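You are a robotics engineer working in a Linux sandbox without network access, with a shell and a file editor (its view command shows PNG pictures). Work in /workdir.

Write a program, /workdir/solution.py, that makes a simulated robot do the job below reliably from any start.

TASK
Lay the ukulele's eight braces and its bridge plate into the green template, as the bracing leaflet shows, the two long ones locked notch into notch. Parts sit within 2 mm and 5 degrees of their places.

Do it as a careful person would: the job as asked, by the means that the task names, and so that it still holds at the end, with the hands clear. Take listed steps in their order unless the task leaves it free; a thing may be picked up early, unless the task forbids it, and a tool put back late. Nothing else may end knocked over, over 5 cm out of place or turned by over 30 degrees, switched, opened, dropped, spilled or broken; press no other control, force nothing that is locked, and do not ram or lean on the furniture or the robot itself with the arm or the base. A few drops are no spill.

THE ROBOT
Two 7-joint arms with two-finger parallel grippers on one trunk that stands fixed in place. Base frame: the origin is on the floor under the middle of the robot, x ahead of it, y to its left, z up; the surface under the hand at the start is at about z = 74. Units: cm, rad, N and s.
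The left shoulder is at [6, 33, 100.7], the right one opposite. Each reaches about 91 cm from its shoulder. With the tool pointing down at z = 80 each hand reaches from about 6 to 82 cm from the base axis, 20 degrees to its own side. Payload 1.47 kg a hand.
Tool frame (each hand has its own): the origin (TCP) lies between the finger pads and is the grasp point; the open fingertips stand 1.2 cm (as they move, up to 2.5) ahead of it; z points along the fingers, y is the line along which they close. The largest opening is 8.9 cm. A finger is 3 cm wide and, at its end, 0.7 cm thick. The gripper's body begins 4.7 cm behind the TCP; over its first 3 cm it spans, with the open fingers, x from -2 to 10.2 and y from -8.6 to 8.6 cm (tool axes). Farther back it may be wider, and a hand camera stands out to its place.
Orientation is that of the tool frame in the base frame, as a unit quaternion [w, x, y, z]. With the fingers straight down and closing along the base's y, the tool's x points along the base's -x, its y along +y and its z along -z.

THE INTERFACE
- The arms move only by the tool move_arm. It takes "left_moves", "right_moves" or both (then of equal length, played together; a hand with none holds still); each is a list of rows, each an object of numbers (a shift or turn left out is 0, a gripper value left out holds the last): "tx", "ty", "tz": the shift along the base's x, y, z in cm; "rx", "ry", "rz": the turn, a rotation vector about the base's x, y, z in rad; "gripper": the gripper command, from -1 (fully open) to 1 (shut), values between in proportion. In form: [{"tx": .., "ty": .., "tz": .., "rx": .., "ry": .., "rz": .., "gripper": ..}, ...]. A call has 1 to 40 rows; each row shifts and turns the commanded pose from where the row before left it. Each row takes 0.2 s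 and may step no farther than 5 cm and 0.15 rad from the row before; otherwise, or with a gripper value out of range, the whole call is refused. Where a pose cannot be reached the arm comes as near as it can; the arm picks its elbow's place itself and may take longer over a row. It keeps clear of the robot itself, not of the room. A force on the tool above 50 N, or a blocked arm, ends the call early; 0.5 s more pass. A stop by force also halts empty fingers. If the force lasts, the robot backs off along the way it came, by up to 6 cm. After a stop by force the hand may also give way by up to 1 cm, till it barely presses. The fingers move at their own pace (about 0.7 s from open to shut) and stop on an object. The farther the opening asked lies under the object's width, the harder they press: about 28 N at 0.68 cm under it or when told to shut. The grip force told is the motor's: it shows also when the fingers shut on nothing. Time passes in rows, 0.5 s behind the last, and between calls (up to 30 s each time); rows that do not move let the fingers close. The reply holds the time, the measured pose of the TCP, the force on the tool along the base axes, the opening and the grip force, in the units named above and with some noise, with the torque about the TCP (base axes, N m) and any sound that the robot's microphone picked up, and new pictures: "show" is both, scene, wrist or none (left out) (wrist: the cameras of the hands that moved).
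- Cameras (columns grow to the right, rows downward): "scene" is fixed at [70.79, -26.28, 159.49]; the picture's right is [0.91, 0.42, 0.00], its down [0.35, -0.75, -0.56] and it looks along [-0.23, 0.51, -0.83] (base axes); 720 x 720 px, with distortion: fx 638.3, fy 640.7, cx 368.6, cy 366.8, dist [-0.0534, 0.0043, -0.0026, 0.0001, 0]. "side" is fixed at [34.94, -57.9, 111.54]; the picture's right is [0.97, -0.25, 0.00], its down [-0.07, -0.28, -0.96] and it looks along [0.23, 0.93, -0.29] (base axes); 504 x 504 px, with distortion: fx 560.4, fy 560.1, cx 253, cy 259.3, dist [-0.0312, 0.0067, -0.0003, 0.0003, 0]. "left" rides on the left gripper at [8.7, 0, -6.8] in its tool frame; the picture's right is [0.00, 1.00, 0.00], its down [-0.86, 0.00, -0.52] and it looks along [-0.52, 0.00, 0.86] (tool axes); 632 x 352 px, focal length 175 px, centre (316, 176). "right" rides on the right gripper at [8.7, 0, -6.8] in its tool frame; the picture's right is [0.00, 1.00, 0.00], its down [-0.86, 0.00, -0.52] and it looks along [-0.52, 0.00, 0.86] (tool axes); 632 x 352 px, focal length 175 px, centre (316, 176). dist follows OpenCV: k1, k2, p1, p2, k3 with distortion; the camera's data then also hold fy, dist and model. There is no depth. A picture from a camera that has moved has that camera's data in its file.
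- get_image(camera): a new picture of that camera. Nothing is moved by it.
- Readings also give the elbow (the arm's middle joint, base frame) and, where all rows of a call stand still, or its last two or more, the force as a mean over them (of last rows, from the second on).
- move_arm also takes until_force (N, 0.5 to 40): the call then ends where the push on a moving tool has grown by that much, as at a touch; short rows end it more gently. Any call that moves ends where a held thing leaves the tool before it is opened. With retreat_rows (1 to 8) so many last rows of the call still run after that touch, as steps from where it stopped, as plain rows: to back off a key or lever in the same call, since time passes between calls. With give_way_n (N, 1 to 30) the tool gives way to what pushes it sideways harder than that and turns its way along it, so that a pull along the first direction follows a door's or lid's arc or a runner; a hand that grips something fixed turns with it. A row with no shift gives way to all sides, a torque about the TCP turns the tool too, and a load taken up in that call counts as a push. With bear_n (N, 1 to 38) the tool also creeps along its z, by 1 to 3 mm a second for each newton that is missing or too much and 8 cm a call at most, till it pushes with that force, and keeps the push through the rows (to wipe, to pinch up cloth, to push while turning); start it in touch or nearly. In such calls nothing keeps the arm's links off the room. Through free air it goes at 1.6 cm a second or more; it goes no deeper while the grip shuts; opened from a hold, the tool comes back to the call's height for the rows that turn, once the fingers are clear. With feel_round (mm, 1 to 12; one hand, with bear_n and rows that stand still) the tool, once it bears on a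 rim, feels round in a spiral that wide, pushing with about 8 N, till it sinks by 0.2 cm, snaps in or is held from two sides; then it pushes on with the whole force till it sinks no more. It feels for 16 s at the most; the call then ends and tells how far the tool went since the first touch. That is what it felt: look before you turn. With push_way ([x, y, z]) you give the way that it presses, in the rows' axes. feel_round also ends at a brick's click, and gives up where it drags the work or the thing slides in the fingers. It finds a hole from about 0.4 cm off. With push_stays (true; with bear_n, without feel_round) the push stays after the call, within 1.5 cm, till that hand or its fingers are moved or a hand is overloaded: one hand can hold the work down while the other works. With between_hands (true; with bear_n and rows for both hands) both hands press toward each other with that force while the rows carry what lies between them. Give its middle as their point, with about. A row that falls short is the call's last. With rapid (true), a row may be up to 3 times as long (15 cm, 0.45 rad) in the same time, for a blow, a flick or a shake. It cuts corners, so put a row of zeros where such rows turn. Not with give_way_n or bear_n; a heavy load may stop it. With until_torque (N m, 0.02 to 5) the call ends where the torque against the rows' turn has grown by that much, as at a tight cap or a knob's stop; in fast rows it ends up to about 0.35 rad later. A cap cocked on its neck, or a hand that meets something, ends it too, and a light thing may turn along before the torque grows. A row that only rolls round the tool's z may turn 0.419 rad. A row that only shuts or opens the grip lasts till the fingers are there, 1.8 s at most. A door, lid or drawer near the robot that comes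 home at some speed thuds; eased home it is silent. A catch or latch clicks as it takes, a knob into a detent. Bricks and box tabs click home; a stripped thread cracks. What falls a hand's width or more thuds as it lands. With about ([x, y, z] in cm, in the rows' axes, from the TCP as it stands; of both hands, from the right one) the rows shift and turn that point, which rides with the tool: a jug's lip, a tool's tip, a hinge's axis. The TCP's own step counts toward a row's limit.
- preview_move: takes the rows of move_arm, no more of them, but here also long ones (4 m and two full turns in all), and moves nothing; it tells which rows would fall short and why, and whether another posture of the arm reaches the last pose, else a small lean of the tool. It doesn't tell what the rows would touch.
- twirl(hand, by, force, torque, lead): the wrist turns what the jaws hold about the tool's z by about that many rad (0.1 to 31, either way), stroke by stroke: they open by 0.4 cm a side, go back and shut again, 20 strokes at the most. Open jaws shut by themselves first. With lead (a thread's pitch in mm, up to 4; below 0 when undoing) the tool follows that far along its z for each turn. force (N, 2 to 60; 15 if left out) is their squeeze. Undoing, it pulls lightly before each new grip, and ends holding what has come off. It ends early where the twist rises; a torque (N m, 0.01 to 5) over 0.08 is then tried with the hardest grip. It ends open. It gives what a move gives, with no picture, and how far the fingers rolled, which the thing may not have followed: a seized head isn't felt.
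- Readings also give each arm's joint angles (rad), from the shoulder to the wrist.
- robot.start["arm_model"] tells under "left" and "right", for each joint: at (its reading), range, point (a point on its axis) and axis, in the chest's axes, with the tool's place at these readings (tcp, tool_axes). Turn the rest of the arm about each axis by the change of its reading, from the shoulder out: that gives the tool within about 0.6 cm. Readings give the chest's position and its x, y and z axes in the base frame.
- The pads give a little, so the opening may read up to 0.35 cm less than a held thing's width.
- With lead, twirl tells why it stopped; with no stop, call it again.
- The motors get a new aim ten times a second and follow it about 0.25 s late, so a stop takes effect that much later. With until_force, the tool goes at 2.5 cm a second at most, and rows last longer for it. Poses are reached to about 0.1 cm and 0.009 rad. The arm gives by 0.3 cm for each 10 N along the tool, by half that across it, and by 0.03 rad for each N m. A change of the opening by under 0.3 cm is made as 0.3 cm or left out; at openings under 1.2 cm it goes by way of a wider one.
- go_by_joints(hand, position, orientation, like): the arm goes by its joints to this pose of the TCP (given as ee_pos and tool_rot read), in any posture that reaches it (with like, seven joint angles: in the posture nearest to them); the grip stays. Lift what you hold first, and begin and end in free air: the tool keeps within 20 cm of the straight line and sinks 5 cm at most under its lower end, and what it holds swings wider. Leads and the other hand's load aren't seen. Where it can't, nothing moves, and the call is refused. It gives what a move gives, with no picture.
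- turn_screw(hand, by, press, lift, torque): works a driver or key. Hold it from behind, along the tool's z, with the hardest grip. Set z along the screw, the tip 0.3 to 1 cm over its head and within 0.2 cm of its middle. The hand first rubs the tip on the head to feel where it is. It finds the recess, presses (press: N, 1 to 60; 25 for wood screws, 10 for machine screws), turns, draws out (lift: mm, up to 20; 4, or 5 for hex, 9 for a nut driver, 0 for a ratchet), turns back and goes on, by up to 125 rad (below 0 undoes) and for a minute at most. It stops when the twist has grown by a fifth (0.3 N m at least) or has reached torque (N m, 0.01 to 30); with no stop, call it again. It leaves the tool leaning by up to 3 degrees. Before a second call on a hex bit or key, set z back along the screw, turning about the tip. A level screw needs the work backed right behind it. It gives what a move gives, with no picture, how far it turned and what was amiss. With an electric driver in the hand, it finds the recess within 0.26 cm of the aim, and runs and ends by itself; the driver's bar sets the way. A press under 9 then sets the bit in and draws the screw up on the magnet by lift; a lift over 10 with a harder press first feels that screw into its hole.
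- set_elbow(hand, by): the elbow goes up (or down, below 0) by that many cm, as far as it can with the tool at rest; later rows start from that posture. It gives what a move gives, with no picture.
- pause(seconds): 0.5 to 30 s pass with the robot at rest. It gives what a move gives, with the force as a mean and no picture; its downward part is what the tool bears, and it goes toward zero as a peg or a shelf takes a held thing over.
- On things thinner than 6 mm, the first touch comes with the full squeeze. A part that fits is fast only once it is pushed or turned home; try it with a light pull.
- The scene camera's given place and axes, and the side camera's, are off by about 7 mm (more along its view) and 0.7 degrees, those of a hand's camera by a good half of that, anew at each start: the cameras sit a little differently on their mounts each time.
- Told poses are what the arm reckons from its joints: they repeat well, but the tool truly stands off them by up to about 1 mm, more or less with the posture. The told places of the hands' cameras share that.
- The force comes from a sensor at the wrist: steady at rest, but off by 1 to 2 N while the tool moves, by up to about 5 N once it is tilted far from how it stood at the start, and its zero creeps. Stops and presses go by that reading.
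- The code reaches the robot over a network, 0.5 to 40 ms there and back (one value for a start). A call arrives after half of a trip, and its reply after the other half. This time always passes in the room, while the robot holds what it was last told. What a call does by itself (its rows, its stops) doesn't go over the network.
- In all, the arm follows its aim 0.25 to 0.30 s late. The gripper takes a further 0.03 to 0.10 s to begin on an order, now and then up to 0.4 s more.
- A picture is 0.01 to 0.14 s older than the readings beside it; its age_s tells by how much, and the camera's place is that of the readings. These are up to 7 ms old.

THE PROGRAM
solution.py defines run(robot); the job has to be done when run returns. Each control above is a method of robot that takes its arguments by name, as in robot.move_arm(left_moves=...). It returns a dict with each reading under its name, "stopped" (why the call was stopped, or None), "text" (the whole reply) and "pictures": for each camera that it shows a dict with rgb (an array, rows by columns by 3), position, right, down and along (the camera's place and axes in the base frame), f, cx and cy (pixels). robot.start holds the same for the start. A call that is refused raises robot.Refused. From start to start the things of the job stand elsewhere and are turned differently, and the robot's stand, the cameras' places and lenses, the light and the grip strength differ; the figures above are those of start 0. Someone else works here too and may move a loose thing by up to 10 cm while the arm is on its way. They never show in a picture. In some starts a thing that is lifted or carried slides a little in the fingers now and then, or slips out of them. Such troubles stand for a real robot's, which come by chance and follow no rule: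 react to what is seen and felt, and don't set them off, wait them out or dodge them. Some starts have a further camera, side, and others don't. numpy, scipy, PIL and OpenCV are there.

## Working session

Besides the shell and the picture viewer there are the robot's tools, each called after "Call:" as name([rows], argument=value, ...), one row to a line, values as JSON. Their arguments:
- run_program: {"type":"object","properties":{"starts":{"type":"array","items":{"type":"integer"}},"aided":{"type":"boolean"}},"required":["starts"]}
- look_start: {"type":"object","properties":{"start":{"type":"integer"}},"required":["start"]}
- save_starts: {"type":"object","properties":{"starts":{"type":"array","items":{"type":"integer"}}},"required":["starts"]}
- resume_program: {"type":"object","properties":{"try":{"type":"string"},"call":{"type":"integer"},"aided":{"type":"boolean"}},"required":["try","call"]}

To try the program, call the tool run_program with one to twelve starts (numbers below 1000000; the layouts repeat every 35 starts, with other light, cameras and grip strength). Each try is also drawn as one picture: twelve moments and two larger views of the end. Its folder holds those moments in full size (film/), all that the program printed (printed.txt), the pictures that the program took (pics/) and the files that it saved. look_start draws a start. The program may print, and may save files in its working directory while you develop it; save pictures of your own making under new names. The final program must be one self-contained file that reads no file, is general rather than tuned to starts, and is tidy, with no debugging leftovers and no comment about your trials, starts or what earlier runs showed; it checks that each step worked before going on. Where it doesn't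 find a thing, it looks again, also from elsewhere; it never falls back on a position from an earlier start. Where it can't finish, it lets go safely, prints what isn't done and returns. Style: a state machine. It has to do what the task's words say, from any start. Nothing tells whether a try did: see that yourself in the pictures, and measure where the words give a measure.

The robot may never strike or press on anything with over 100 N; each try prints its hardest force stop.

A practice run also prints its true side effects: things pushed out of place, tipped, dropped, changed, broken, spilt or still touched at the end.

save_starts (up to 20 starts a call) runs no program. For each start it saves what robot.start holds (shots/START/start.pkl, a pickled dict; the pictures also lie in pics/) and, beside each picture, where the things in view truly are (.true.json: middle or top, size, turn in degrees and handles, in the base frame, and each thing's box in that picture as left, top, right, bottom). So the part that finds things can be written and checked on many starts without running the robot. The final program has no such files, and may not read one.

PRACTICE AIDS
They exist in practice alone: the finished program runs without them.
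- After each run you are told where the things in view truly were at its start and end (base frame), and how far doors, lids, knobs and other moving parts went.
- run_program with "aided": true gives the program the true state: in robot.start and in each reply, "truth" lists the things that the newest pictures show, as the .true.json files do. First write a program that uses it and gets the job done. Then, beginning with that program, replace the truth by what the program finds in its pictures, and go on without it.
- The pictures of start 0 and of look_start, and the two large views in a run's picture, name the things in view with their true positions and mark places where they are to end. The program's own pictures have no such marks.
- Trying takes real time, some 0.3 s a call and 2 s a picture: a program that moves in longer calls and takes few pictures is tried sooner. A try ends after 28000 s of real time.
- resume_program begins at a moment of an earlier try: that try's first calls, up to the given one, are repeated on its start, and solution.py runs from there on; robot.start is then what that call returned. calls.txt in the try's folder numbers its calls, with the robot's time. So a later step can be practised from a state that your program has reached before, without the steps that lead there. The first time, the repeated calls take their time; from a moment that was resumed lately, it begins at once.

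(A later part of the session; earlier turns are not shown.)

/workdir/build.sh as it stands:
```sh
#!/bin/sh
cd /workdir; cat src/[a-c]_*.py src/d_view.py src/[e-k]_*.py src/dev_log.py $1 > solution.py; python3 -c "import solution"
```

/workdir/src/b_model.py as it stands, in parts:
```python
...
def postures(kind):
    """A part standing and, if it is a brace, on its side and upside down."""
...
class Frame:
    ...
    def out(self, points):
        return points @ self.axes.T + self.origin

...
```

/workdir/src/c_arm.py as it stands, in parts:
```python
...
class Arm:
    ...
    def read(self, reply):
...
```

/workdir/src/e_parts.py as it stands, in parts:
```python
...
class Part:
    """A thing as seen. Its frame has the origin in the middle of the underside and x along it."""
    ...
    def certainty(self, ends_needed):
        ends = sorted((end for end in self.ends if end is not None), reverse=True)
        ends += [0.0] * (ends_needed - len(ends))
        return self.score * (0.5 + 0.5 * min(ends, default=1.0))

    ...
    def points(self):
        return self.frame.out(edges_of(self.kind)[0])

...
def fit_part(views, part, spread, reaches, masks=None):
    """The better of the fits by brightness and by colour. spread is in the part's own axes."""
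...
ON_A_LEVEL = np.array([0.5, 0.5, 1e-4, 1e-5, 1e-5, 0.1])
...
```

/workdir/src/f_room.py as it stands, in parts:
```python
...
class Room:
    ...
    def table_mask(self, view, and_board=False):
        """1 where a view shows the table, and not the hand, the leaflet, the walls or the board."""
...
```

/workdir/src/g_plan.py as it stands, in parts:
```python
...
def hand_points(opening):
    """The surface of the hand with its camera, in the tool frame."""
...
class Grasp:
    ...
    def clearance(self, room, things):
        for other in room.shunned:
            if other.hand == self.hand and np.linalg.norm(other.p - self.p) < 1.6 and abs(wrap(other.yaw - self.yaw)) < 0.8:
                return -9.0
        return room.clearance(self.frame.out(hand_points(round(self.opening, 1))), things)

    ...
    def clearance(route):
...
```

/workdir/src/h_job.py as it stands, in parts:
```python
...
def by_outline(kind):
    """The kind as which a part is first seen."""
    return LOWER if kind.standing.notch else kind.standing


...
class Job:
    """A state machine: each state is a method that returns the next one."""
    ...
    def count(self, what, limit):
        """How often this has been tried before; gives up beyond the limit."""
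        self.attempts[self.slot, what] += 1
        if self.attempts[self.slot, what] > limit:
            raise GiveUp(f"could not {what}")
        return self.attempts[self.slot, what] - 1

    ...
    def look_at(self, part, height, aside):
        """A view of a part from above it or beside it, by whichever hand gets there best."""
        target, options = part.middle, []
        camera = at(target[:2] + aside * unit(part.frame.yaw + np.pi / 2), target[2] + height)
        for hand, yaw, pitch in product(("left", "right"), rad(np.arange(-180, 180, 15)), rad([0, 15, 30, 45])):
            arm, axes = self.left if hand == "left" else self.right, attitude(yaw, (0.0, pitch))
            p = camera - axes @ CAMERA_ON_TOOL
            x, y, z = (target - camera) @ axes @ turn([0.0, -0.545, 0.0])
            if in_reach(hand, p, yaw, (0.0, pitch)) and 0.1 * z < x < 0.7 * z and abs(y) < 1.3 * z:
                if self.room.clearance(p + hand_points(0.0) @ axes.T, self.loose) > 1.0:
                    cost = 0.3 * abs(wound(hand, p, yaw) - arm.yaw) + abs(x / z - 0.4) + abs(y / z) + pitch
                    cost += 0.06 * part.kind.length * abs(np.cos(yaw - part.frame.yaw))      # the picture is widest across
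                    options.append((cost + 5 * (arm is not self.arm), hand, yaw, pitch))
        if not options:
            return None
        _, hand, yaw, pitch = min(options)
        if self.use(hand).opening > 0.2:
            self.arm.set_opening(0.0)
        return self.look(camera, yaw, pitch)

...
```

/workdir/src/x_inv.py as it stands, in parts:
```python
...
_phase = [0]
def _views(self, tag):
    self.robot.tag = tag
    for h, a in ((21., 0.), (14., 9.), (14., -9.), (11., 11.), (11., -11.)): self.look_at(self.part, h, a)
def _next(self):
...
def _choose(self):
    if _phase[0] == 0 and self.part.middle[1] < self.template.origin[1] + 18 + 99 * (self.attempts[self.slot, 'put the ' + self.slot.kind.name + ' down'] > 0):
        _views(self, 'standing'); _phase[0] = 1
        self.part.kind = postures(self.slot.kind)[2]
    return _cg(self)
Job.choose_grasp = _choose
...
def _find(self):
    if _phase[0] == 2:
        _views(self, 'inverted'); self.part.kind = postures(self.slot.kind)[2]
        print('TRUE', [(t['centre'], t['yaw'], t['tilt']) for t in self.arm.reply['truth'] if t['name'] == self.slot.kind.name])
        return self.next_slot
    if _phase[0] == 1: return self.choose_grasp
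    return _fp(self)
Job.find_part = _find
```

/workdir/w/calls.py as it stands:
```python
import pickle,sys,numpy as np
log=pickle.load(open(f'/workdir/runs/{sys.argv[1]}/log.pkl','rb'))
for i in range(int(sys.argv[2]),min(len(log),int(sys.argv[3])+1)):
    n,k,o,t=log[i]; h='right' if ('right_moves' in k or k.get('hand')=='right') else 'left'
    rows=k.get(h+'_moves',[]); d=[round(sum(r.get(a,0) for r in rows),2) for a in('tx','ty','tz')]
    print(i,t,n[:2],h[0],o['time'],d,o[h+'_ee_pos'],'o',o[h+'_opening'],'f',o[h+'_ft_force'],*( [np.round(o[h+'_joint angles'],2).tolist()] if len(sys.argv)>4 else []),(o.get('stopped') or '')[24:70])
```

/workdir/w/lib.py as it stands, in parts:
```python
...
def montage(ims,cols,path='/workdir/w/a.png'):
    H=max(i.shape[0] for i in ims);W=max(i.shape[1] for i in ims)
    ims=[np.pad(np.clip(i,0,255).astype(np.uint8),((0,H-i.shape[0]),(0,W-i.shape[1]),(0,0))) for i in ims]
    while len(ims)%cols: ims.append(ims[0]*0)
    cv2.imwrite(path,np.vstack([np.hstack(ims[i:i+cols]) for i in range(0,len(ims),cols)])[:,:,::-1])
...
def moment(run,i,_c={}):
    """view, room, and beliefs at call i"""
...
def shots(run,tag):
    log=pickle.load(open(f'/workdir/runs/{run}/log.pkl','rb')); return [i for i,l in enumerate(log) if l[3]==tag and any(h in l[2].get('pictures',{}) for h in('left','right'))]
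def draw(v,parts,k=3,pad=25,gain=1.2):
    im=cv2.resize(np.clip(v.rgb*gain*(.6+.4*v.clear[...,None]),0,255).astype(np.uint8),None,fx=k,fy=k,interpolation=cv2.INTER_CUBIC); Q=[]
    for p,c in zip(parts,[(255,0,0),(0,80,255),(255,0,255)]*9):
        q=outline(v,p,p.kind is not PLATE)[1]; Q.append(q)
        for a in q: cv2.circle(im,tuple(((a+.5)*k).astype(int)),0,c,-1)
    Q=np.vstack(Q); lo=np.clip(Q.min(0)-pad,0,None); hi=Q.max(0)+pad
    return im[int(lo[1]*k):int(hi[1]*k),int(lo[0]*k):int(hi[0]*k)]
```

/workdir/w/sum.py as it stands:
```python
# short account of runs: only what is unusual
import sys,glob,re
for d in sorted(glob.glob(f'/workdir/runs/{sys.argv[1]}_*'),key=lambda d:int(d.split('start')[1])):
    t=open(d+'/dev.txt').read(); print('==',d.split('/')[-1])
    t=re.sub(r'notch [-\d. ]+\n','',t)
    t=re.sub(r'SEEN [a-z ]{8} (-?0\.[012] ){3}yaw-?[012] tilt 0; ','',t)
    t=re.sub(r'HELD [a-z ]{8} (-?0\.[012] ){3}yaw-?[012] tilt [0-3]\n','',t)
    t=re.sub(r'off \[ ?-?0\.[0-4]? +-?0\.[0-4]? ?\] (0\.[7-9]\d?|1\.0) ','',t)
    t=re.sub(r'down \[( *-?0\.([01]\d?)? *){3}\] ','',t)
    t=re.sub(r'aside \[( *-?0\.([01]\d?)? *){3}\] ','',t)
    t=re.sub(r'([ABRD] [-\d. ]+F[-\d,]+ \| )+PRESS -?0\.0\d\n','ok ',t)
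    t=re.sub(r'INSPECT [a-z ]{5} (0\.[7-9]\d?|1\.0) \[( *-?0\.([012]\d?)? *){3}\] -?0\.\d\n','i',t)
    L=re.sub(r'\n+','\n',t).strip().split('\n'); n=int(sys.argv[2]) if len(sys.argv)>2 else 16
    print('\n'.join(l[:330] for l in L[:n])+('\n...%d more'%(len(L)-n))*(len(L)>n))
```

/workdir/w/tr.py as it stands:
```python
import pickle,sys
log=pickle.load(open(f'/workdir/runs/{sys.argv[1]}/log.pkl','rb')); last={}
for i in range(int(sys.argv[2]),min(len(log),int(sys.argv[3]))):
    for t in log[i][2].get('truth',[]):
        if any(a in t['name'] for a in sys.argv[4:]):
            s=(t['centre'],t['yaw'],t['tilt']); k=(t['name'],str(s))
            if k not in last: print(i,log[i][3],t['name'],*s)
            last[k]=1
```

```bash
cd /workdir && python3 w/sum.py 023 50 | cut -c1-250 | grep -v "^left_\|^lef"; python3 w/calls.py 023_start20 52 75 j | cut -c1-190
```

```text
== 023_start18
> 39 set_aside upper cros off [0.3 0.1] 0.46 
> 53 lost upper cros TRUE [42.1, 23.3, 74.7] -87.0 0 FOUND   [67.2 59.2 74.8] 179 0 0.97 FOUND   [42.3 23.3 74.8] 93 0 1.0
== 023_start19
> 41 set_aside upper cros off [-0.1  0.1] 0.45 
> 56 lost upper cros TRUE [42.0, 44.8, 74.7] 37.0 0 FOUND   [49.5 57.5 74.8] -177 0 0.97 FOUND   [42.  44.8 74.8] 37 0 1.0
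== 023_start20
> 39 set_aside upper cros off [-1.3  0.1] 1.0 SEEN upper cr 1.2 -0.1 -0.2 yaw1 tilt 0; 
> 58 hand_over upper cros MET True 0.72 [-0.11 -0.24  0.03] time: 146.2
> 66 set_aside upper cros STOP 78 inverted stopped in row 33 (right hand): the force on the tool passed its limit at 50 N (the readings are from after th
TRUE [([40.6, -0.1, 74.7], 180.0, 180)]
> 83 drag neck brace down [-0.16  0.21 -0.01] N9.7 n8.1 DRAG [-1.2  1.6  0. ] [-0.8  1.4 -0. ] [ 2.03 -2.35  8.13]
> 99 set_aside neck brace STOP 121 standing stopped in row 22 (right hand): the force on the tool passed its limit at 50 N (the readings are from after th
off [-0.1  0.1] 0.62 
> 128 hand_over neck brace MET True 1.4 [-0.54 -0.21  0.58] time: 323.6
> 136 set_aside neck brace STOP 148 inverted stopped in row 33 (right hand): the force on the tool passed its limit at 50 N (the readings are from after th
TRUE [([38.8, 5.9, 74.4], 0.0, 180)]
> 158 set_aside transverse off [0.  0.1] 0.43 
> 173 lost transverse TRUE [45.4, 44.9, 74.8] 30.0 0 FOUND   [45.4 44.8 74.9] 29 0 1.0
52 approach mo l 120.0 [0.0, 0.0, 3.61] [36.76, 54.24, 82.62] o 0.0 f [0.0, 0.1, 0.5] [-0.08, -0.08, -0.53, 2.58, -0.07, 0.64, -2.39] 
53 approach go l 121.2 [0, 0, 0] [36.76, 54.25, 82.63] o 0.0 f [0.1, 0.0, 0.5] [-0.24, -0.07, -0.37, 2.57, -0.04, 0.64, -2.4] 
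54 approach mo l 127.8 [8.47, -11.3, -1.27] [45.15, 43.02, 81.34] o 1.88 f [0.3, 0.1, 0.7] [-0.14, 0.06, -0.11, 2.47, 0.01, 0.61, 1.24] 
55 take mo l 128.8 [0.23, 1.32, -2.1] [45.34, 44.4, 79.21] o 1.88 f [0.1, -0.1, 0.1] [-0.16, 0.13, -0.12, 2.46, 0.03, 0.56, 1.18] 
56 take mo l 130.3 [0.0, 0.0, -2.4] [45.39, 44.34, 76.86] o 1.88 f [0.1, 0.1, 0.5] [-0.16, 0.2, -0.12, 2.47, 0.05, 0.48, 1.17] 
57 take mo l 131.5 [0, 0, 0] [45.39, 44.34, 76.86] o 0.72 f [0.0, 0.0, 0.6] [-0.16, 0.2, -0.12, 2.47, 0.05, 0.48, 1.17] 
58 take mo l 132.5 [0.0, 0.0, 2.0] [45.34, 44.28, 78.89] o 0.68 f [0.4, 0.1, 0.4] [-0.15, 0.14, -0.13, 2.47, 0.04, 0.54, 1.18] 
59 hand_over mo l 137.5 [-4.15, -41.52, 9.53] [41.28, 2.78, 88.37] o 0.68 f [-0.2, -0.3, 0.6] [0.12, 0.38, 0.05, 2.45, 1.72, 1.5, -1.27] 
60 hand_over mo r 142.3 [3.08, 32.93, -6.64] [45.04, -9.03, 88.28] o 1.88 f [-0.2, -0.2, 0.1] [0.04, 0.44, -0.06, 2.35, 1.57, 1.6, -1.22] 
61 hand_over mo r 143.2 [0.0, 5.6, 0.0] [45.02, -3.45, 88.35] o 1.88 f [-0.3, -0.4, 0.1] [0.11, 0.45, 0.02, 2.34, 1.69, 1.52, -1.22] 
62 hand_over mo r 144.8 [0.0, 2.4, 0.0] [44.98, -1.06, 88.33] o 1.88 f [-0.3, -0.2, 0.0] [0.15, 0.46, 0.05, 2.32, 1.74, 1.48, -1.22] 
63 hand_over mo r 146.2 [0, 0, 0] [44.98, -1.08, 88.3] o 0.72 f [-0.1, -0.2, 0.0] [0.15, 0.46, 0.05, 2.32, 1.74, 1.48, -1.22] 
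64 hand_over mo l 147.3 [0, 0, 0] [41.25, 2.79, 88.4] o 1.72 f [-0.4, -0.4, 0.8] [0.12, 0.38, 0.05, 2.45, 1.72, 1.5, -1.27] 
65 hand_over mo l 148.7 [0.04, 9.0, 0.05] [41.25, 11.83, 88.43] o 1.72 f [-0.1, -0.1, 1.0] [-0.03, 0.37, -0.08, 2.46, 1.48, 1.62, -1.27] 
66 hand_over mo l 153.3 [14.77, 23.87, 3.56] [56.05, 35.7, 92.03] o 1.72 f [-0.1, 0.0, 0.3] [0.12, 0.15, -0.18, 2.0, 0.04, 1.0, 1.48] 
67 set_aside mo r 156.9 [-1.34, 0.94, -9.6] [43.69, -0.15, 78.61] o 0.68 f [0.0, 0.1, -0.1] [0.74, 0.38, -0.02, 2.12, 0.01, 0.64, 0.72] 
68 set_aside mo r 158.1 [0.0, 0.0, -1.1] [43.73, -0.11, 77.52] o 0.68 f [0.0, 0.0, -0.1] [0.73, 0.4, -0.02, 2.12, 0.01, 0.62, 0.72] 
69 set_aside mo r 160.5 [0.0, 0.0, -1.8] [43.74, -0.09, 76.65] o 0.68 f [0.1, -0.1, 0.0] [0.73, 0.42, -0.02, 2.12, 0.01, 0.6, 0.72]  hand): the force on the tool changed by as mu
70 set_aside mo r 161.6 [0, 0, 0] [43.74, -0.09, 76.65] o 1.92 f [0.1, -0.1, -0.1] [0.73, 0.42, -0.02, 2.12, 0.01, 0.6, 0.72] 
71 set_aside mo r 162.6 [-0.01, 0.0, 4.5] [43.69, -0.14, 81.11] o 1.92 f [0.4, 0.1, 0.1] [0.73, 0.32, -0.01, 2.12, 0.0, 0.7, 0.72] 
72 inverted mo r 163.8 [0, 0, 0] [43.72, -0.12, 81.16] o 0.0 f [0.2, 0.0, 0.0] [0.73, 0.32, -0.01, 2.11, 0.0, 0.7, 0.72] 
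73 inverted mo r 168.0 [-1.98, 8.7, 7.93] [41.75, 8.55, 89.1] o 0.0 f [-0.1, -0.1, 0.1] [0.96, 0.34, -0.11, 1.84, 0.04, 0.97, 2.4] 
74 inverted mo r 174.8 [-0.01, -21.83, -10.44] [41.72, -13.32, 78.75] o 0.0 f [0.0, 0.0, 0.0] [0.42, 0.13, -0.06, 2.54, 1.11, 0.56, -2.2] 
75 inverted mo r 182.1 [0.03, 26.27, 0.0] [41.73, 13.0, 78.72] o 0.0 f [0.0, 0.2, -0.1] [1.2, 1.03, -0.33, 1.03, -0.01, 1.55, 2.53] 
```

```bash
cd /workdir && python3 - <<'E'
def sub(f,a,b):
    s=open(f).read(); assert s.count(a)==1,(f,a,s.count(a)); open(f,'w').write(s.replace(a,b))
H='src/h_job.py'
sub(H,'''                if self.room.clearance(p + hand_points(0.0) @ axes.T, self.loose) > 1.0:
''','''                points = p + hand_points(0.0) @ axes.T
                if min(self.room.clearance(points, self.loose), points[:, 2].min() - self.room.table) > 1.0:
''')
X='src/x_inv.py'
sub(X,"(11., 11.), (11., -11.)","(13., 12.), (13., -12.)")
sub(X,"    if _phase[0] == 1: return self.choose_grasp\n","")
sub(X,"""        self.part.kind = postures(self.slot.kind)[2]
    return""","""    if _phase[0] == 1: self.part.kind = postures(self.slot.kind)[2]
    return""")
open(X,'a').write('''_ap = Job.approach
def _app(self):
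    k = self.part.kind; self.part.kind = k.standing
    r = _ap(self)
    if r == self.take and self.grasp.direct: self.part.kind = k
    return r
Job.approach = _app
''')
E
./build.sh src/x_inv.py
```

```text
(no output)
```

Call:
run_program(starts=[18,19,21], aided=true)

```text
start 18: the program ran to its end; ended at 624 s after 285 calls; force stops 0; side effects: none; picture: runs/024_start18/film.png
truly, at the start (base frame, cm): lower cross brace middle [67.3, 59.1, 74.7], turned -2.0 degrees; upper cross brace middle [61.9, 53.8, 74.7], turned 2.0 degrees; transverse bar middle [70.7, 49.6, 74.8], turned -5.0 degrees; neck brace middle [41.0, 41.2, 74.4], turned -46.0 degrees; long tone bar middle [65.1, -8.0, 74.6], turned 81.0 degrees; short tone bar middle [50.4, -3.3, 74.6], turned 12.0 degrees; finger brace middle [58.0, -12.7, 74.5], turned -179.0 degrees; finger brace middle [83.2, -5.8, 74.5], turned -131.0 degrees; bridge plate middle [72.6, 0.8, 75.0], turned -14.0 degrees; white plug middle [52.0, -18.4, 74.5], turned 90.0 degrees; white plug middle [52.0, -22.6, 74.5], turned 90.0 degrees; white lead middle [62.0, -20.5, 74.2]; yellow plug middle [48.9, -32.0, 74.5], turned 0.0 degrees; yellow plug middle [53.1, -32.0, 74.5], turned 0.0 degrees; plate rest middle [72.6, 0.8, 74.4], turned -104.0 degrees; yellow lead middle [51.0, -41.0, 74.2]
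truly, at the end (base frame, cm):

start 19: the program ran to its end; ended at 272 s after 170 calls; force stops 0; side effects: none; picture: runs/024_start19/film.png
truly, at the start (base frame, cm): lower cross brace middle [49.5, 57.7, 74.7], turned -177.0 degrees; upper cross brace middle [62.9, 53.6, 74.7], turned 7.0 degrees; transverse bar middle [61.2, 46.9, 74.8], turned -10.0 degrees; neck brace middle [75.9, 60.5, 74.4], turned 168.0 degrees; long tone bar middle [42.8, 6.9, 74.6], turned 151.0 degrees; short tone bar middle [39.3, -7.3, 74.6], turned -29.0 degrees; finger brace middle [54.9, 1.2, 74.5], turned -113.0 degrees; finger brace middle [44.5, 1.0, 74.5], turned -174.0 degrees; bridge plate middle [69.4, -4.1, 75.0], turned -19.0 degrees; white plug middle [52.0, -18.4, 74.5], turned 90.0 degrees; plate rest middle [69.4, -4.1, 74.4], turned -109.0 degrees; white plug middle [52.0, -22.6, 74.5], turned 90.0 degrees; white lead middle [62.0, -20.4, 74.2]; yellow plug middle [48.9, -31.9, 74.5], turned 0.0 degrees; yellow plug middle [53.1, -31.9, 74.5], turned 0.0 degrees
truly, at the end (base frame, cm): lower cross brace middle [49.5, 57.7, 74.7], turned -177.0 degrees; upper cross brace middle [42.0, 44.8, 74.7], turned 41.0 degrees; transverse bar middle [61.2, 46.9, 74.8], turned -10.0 degrees; neck brace middle [75.9, 60.5, 74.4], turned 168.0 degrees; long tone bar middle [42.8, 6.9, 74.6], turned 151.0 degrees; short tone bar middle [39.3, -7.3, 74.6], turned -29.0 degrees; finger brace middle [54.9, 1.2, 74.5], turned -113.0 degrees; finger brace middle [44.5, 1.0, 74.5], turned -174.0 degrees; bridge plate middle [69.4, -4.1, 75.0], turned -19.0 degrees; yellow lead middle [51.1, -41.0, 74.2]; yellow plug middle [48.9, -31.9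, 74.5], turned 0.0 degrees; yellow plug middle [53.1, -31.9, 74.5], turned 0.0 degrees; white plug middle [52.0, -22.6, 74.5], turned 90.0 degrees; white plug middle [52.0, -18.4, 74.5], turned 90.0 degrees; bracing leaflet middle [87.8, 24.2, 87.3], turned -90.0 degrees; white lead middle [62.0, -20.4, 74.2]
Not done: could not put the upper cross brace down. Not laid: lower cross brace, upper cross brace, neck brace, transverse bar, bridge plate, long tone bar, short tone bar, finger brace, finger brace

start 21: the program crashed; ended at 161 s after 75 calls; force stops 0; side effects: none; picture: runs/024_start21/film.png
truly, at the start (base frame, cm): lower cross brace middle [60.9, 65.0, 74.7], turned -10.0 degrees; upper cross brace middle [56.5, 59.5, 74.7], turned -2.0 degrees; transverse bar middle [60.0, 55.2, 74.8], turned 1.0 degrees; neck brace middle [54.3, 50.3, 74.4], turned -4.0 degrees; long tone bar middle [45.7, -2.2, 74.6], turned -14.0 degrees; short tone bar middle [43.7, 10.9, 74.6], turned 38.0 degrees; finger brace middle [69.4, 7.0, 74.5], turned -10.0 degrees; finger brace middle [54.9, 0.2, 74.5], turned 102.0 degrees; bridge plate middle [73.7, -1.1, 75.0], turned 37.0 degrees; white plug middle [52.0, -13.4, 74.5], turned 90.0 degrees; white plug middle [52.0, -17.6, 74.5], turned 90.0 degrees; yellow plug middle [48.9, -26.9, 74.5], turned 0.0 degrees; white lead middle [62.0, -15.4, 74.2]; yellow plug middle [53.1, -26.9, 74.5], turned 0.0 degrees
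truly, at the end (base frame, cm): lower cross brace middle [60.9, 65.0, 74.7], turned -10.0 degrees; upper cross brace middle [42.0, 6.9, 74.3], turned 179.0 degrees; transverse bar middle [60.0, 55.2, 74.8], turned 1.0 degrees; neck brace middle [54.3, 50.3, 74.4], turned -4.0 degrees; long tone bar middle [45.7, -2.2, 74.6], turned -14.0 degrees; short tone bar middle [43.7, 11.0, 74.6], turned 38.0 degrees; finger brace middle [69.4, 7.0, 74.5], turned -10.0 degrees; finger brace middle [54.9, 0.2, 74.5], turned 102.0 degrees; bridge plate middle [73.7, -1.1, 75.0], turned 37.0 degrees; white plug middle [52.0, -13.4, 74.5], turned 90.0 degrees; white plug middle [52.0, -17.6, 74.5], turned 90.0 degrees; white lead middle [62.0, -15.4, 74.2]; yellow plug middle [48.9, -26.9, 74.5], turned 0.0 degrees; plate rest middle [73.7, -1.1, 74.4], turned -53.0 degrees; yellow plug middle [53.1, -26.9, 74.5], turned 0.0 degrees; bracing leaflet middle [86.7, 29.4, 87.3], turned -93.0 degrees
Traceback (most recent call last):
  File "solution.py", line 2108, in run
    _run(p)
    ~~~~^^^
  File "solution.py", line 2019, in run
    state = state()
  File "solution.py", line 2139, in _find
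    _views(self, 'inverted'); self.part.kind = postures(self.slot.kind)[2]
    ~~~~~~^^^^^^^^^^^^^^^^^^
  File "solution.py", line 2117, in _views
    for h, a in ((21., 0.), (14., 9.), (14., -9.), (13., 12.), (13., -12.)): self.look_at(self.part, h, a)
                                                                             ~~~~~~~~~~~~^^^^^^^^^^^^^^^^^
  File "solution.py", line 1538, in look_at
    target, options = part.middle, []
                      ^^^^^^^^^^^
AttributeError: 'NoneType' object has no attribute 'middle'
```

```bash
cd /workdir && python3 w/sum.py 024 30 | cut -c1-250 | grep -v "^left_\|^lef"; python3 w/calls.py 024_start21 50 72 | cut -c1-160;  python3 w/tr.py 024_start21 50 75 upper
```

```text
== 024_start18
> 37 set_aside upper cros 
> 60 hand_over upper cros MET True 0.72 [-0.69  0.13 -0.21] time: 152.8
> 70 set_aside upper cros TRUE [([42.3, 2.2, 74.7], 0.0, 180)]
> 101 hand_over neck brace MET True 1.39 [ 0.18  1.01 -0.67] time: 246.2
> 109 set_aside neck brace TRUE [([36.2, -3.6, 74.4], 0.0, 180)]
> 133 set_aside transverse 
> 157 hand_over transverse MET True 0.89 [-0.4   1.37 -0.96] time: 370.3
> 167 set_aside transverse TRUE [([36.1, 8.4, 74.8], 0.0, 180)]
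> 194 hand_over long tone  MET True 0.6 [-0.65  0.02 -0.22] time: 443.9
> 204 set_aside long tone  TRUE [([42.6, -9.6, 74.6], 0.0, 180)]
> 228 hand_over short tone MET True 0.6 [-1.13 -0.1  -0.32] time: 520.4
...8 more
== 024_start19
> 41 set_aside upper cros 
> 56 set_aside upper cros 
> 66 set_aside upper cros 
> 76 set_aside upper cros 
> 86 set_aside upper cros 
> 96 set_aside upper cros 
> 106 set_aside upper cros 
> 116 set_aside upper cros 
> 126 set_aside upper cros 
> 136 set_aside upper cros 
> 146 set_aside upper cros 
> 156 set_aside upper cros 
> 166 set_aside upper cros Not done: could not put the upper cross brace down. Not laid: lower cross brace, upper cross brace, neck brace, transverse bar, bridge plate, long tone bar, short tone bar, finger brace, finger brace
== 024_start21
> 38 set_aside upper cros SEEN upper cr -0.3 -0.0 -0.0 yaw0 tilt 0; 
> 60 hand_over upper cros MET True 0.68 [-1.78  0.52  2.57] time: 138.3
> 68 set_aside upper cros STOP 69 set_aside stopped in row 14 (right hand): the held thing left the tool; the commanded pose is now the measured one
> 69 dropped upper cros 
> 71 lost upper cros TRUE [42.0, 6.9, 74.3] 179.0 90 FOUND   [60.9 65.1 74.7] 170 0 0.97 FOUND stray lying [42.1  7.  74.2] 179 1 0.88
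50 standing mo l 110.1 [-7.52, 4.35, 0.0] [34.6, 54.13, 88.97] o 0.0 f [0.4, -0.1, -0.3] 
51 standing mo l 110.9 [0.0, 0.0, 0.0] [34.61, 54.14, 88.97] o 0.0 f [0.4, 0.1, -0.3] 
52 standing go l 111.8 [0, 0, 0] [34.61, 54.14, 88.95] o 0.0 f [0.2, -0.3, 0.0] 
53 standing mo l 114.0 [12.86, -8.93, -0.69] [47.45, 45.16, 88.24] o 0.0 f [0.3, 0.0, -0.4] 
54 standing mo l 115.7 [0.0, 8.13, -6.31] [47.46, 53.33, 81.96] o 0.0 f [0.1, 0.0, 0.0] 
55 standing mo l 117.9 [7.03, -1.62, -1.0] [54.51, 51.72, 80.91] o 0.0 f [0.5, -0.2, 0.5] 
56 approach mo l 119.6 [-11.33, -0.33, 0.28] [43.15, 51.39, 81.23] o 1.87 f [0.3, -0.4, 0.1] 
57 take mo l 120.6 [0.11, 0.24, -2.1] [43.3, 51.7, 79.2] o 1.87 f [0.5, -0.1, -0.1] 
58 take mo l 122.1 [0.0, 0.0, -2.4] [43.3, 51.65, 76.72] o 1.87 f [0.3, -0.2, -0.2] 
59 take mo l 123.2 [0, 0, 0] [43.29, 51.65, 76.72] o 0.72 f [0.4, -0.2, 0.1] 
60 take mo l 124.2 [0.0, 0.0, 2.0] [43.3, 51.69, 78.69] o 0.68 f [0.4, 0.2, -0.4] 
61 hand_over mo l 129.9 [-2.12, -48.93, 9.53] [41.09, 2.83, 88.21] o 0.68 f [-0.4, -0.6, -1.8] 
62 hand_over mo r 134.7 [2.88, 32.97, -6.8] [44.91, -9.0, 88.15] o 1.87 f [-1.5, 0.0, 1.3] 
63 hand_over mo r 135.6 [0.0, 5.6, 0.0] [44.87, -3.42, 88.15] o 1.87 f [-2.0, 0.3, 1.1] 
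64 hand_over mo r 137.2 [0.0, 2.4, 0.0] [44.93, -1.0, 88.16] o 1.87 f [-1.6, 0.7, 1.7] 
65 hand_over mo r 138.3 [0, 0, 0] [44.92, -0.98, 88.2] o 0.68 f [-2.2, 0.4, 3.2] 
66 hand_over mo l 139.4 [0, 0, 0] [41.09, 2.83, 88.31] o 1.73 f [-0.8, -1.0, -1.5] 
67 hand_over mo l 140.8 [0.04, 9.0, 0.03] [41.14, 11.84, 88.3] o 1.73 f [-0.3, -0.9, -1.6] 
68 hand_over mo l 145.3 [14.87, 29.0, 3.72] [56.07, 40.79, 92.04] o 1.73 f [0.0, -0.2, -0.5] 
69 set_aside mo r 148.6 [-1.03, 5.85, -9.59] [43.91, 4.99, 83.07] o 0.0 f [0.3, 0.0, 1.2]  hand): the held thing left the tool; the comm
70 dropped mo r 149.7 [0, 0, 0] [43.94, 5.0, 83.07] o 1.87 f [0.6, -0.5, 0.4] 
71 dropped mo r 150.7 [-0.0, 0.01, 4.5] [43.93, 4.93, 87.58] o 1.87 f [0.4, -0.1, 0.3] 
72 lost mo r 151.8 [0, 0, 0] [43.96, 4.97, 87.49] o 0.0 f [0.5, -0.4, 0.6] 
50 standing upper cross brace [42.1, 49.8, 74.7] 58.0 0
59 take upper cross brace [42.1, 49.8, 74.8] 57.0 0
60 take upper cross brace [42.1, 49.8, 76.7] 57.0 0
61 hand_over upper cross brace [43.3, 0.8, 88.2] 180.0 90
62 hand_over upper cross brace [43.3, 0.9, 88.2] 180.0 90
69 set_aside upper cross brace [42.0, 6.9, 74.3] 179.0 90
```

```bash
cd /workdir && tail -12 runs/024_start18/dev.txt | cut -c1-200 | grep -v "^left_"; cat > w/t2.py <<'E'
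exec(open('/workdir/w/lib.py').read())
print=__builtins__.print
ims=[]
for run in ('024_start18','023_start20','023_start19','024_start21'):
    for tag in ('standing','inverted'):
        I=shots(run,tag); G={}
        for i in I:
            m=moment(run,i)
            if m.part: G.setdefault(m.part.kind.name,[]).append((m.view,m))
        for name,L in G.items():
            m=L[0][1]; vs=[v for v,_ in L]; k=by_outline(m.part.kind); out=[]
            for sel in ((0,1,2),(0,),(1,),(2,),(3,),(4,)):
                if max(sel)>=len(vs): continue
                V=[vs[j] for j in sel]; M=[m.room.table_mask(v) for v in V]; r=[]
                for p in (postures(k)[0],postures(k)[2]):
                    f=fit_part(V,Part(p,m.part.frame),ON_A_LEVEL,(5,3,2),M); r.append(f)
                out.append('%.2f/%.2f'%(r[0].certainty(1),r[1].certainty(1)))
                if sel==(1,) and run=='024_start18': ims.append(draw(V[0],[r[0]],3,12))
            print(run,tag,name[:8],*out)
montage(ims,3)
E
python3 w/t2.py
```

```text
> 238 set_aside short tone aside [ 0.04 -0.11 -0.15] TRUE [([51.3, -3.6, 74.6], 0.0, 180)]
off [ 0.3 -0.4] 1.0 SEEN finger b 0.1 0.1 -0.0 yaw-1 tilt 0; down [-0.02  0.03 -0.05] 
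> 261 hand_over finger bra down [-0.    0.13 -0.02] MET True 0.6 [ 0.02  1.09 -0.62] time: 585.9

> 271 set_aside finger bra aside [-0.01  0.02 -0.15] TRUE []
024_start18 standing upper cr 0.75/0.33 1.00/0.47 0.93/0.39 0.48/0.42 0.95/0.39 0.83/0.40
024_start18 standing neck bra 0.64/0.57 1.00/1.00 1.00/0.78 1.00/0.75 0.82/0.55 0.98/0.67
024_start18 standing transver 0.75/0.34 1.00/0.46 0.92/0.29 0.90/0.31 0.92/0.42 0.83/0.28
024_start18 standing long ton 0.85/0.33 1.00/0.46 0.90/0.27 0.98/0.28 0.88/0.38 0.82/0.26
024_start18 standing short to 0.66/0.26 1.00/0.46 0.99/0.26 0.89/0.31 0.94/0.22 0.80/0.31
024_start18 standing finger b 0.85/0.50 1.00/1.00 1.00/0.52 1.00/0.42 0.93/0.33 1.00/0.31
024_start18 inverted upper cr 0.37/0.80 0.57/1.00 0.34/0.97 0.33/0.97 0.35/0.48 0.36/0.48
024_start18 inverted neck bra 0.48/1.00 1.00/1.00 0.50/1.00 0.38/1.00 0.39/1.00 0.44/1.00
024_start18 inverted transver 0.35/1.00 0.48/1.00 0.35/1.00 0.31/1.00 0.34/1.00 0.47/1.00
024_start18 inverted long ton 0.37/0.82 0.48/1.00 0.43/1.00 0.38/1.00 0.28/1.00 0.41/1.00
024_start18 inverted short to 0.37/0.81 0.93/1.00 0.43/1.00 0.40/1.00 0.32/1.00 0.36/1.00
024_start18 inverted finger b 0.56/1.00 1.00/1.00 0.61/1.00 0.56/1.00 0.54/1.00 0.64/1.00
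023_start20 standing upper cr 0.94/0.42 1.00/0.47 0.93/0.39 0.46/0.40 0.83/0.37
023_start20 standing neck bra 1.00/0.87 1.00/1.00 1.00/0.86 1.00/0.88 0.86/0.53 0.90/0.35
023_start20 standing transver 0.96/0.36 1.00/0.46 1.00/0.32 1.00/0.33 0.89/0.31
023_start20 inverted upper cr 0.28/0.45 0.49/0.45 0.33/0.72 0.32/0.88 0.32/0.43 0.32/0.43
023_start20 inverted neck bra 0.71/0.78 1.00/1.00 0.45/1.00 0.50/1.00 0.65/1.00 0.33/1.00
023_start19 standing upper cr 0.94/0.41 1.00/0.47 0.92/0.38 0.92/0.37 0.83/0.36
024_start21 standing upper cr 0.89/0.42 1.00/0.47 0.92/0.38 0.93/0.39
```

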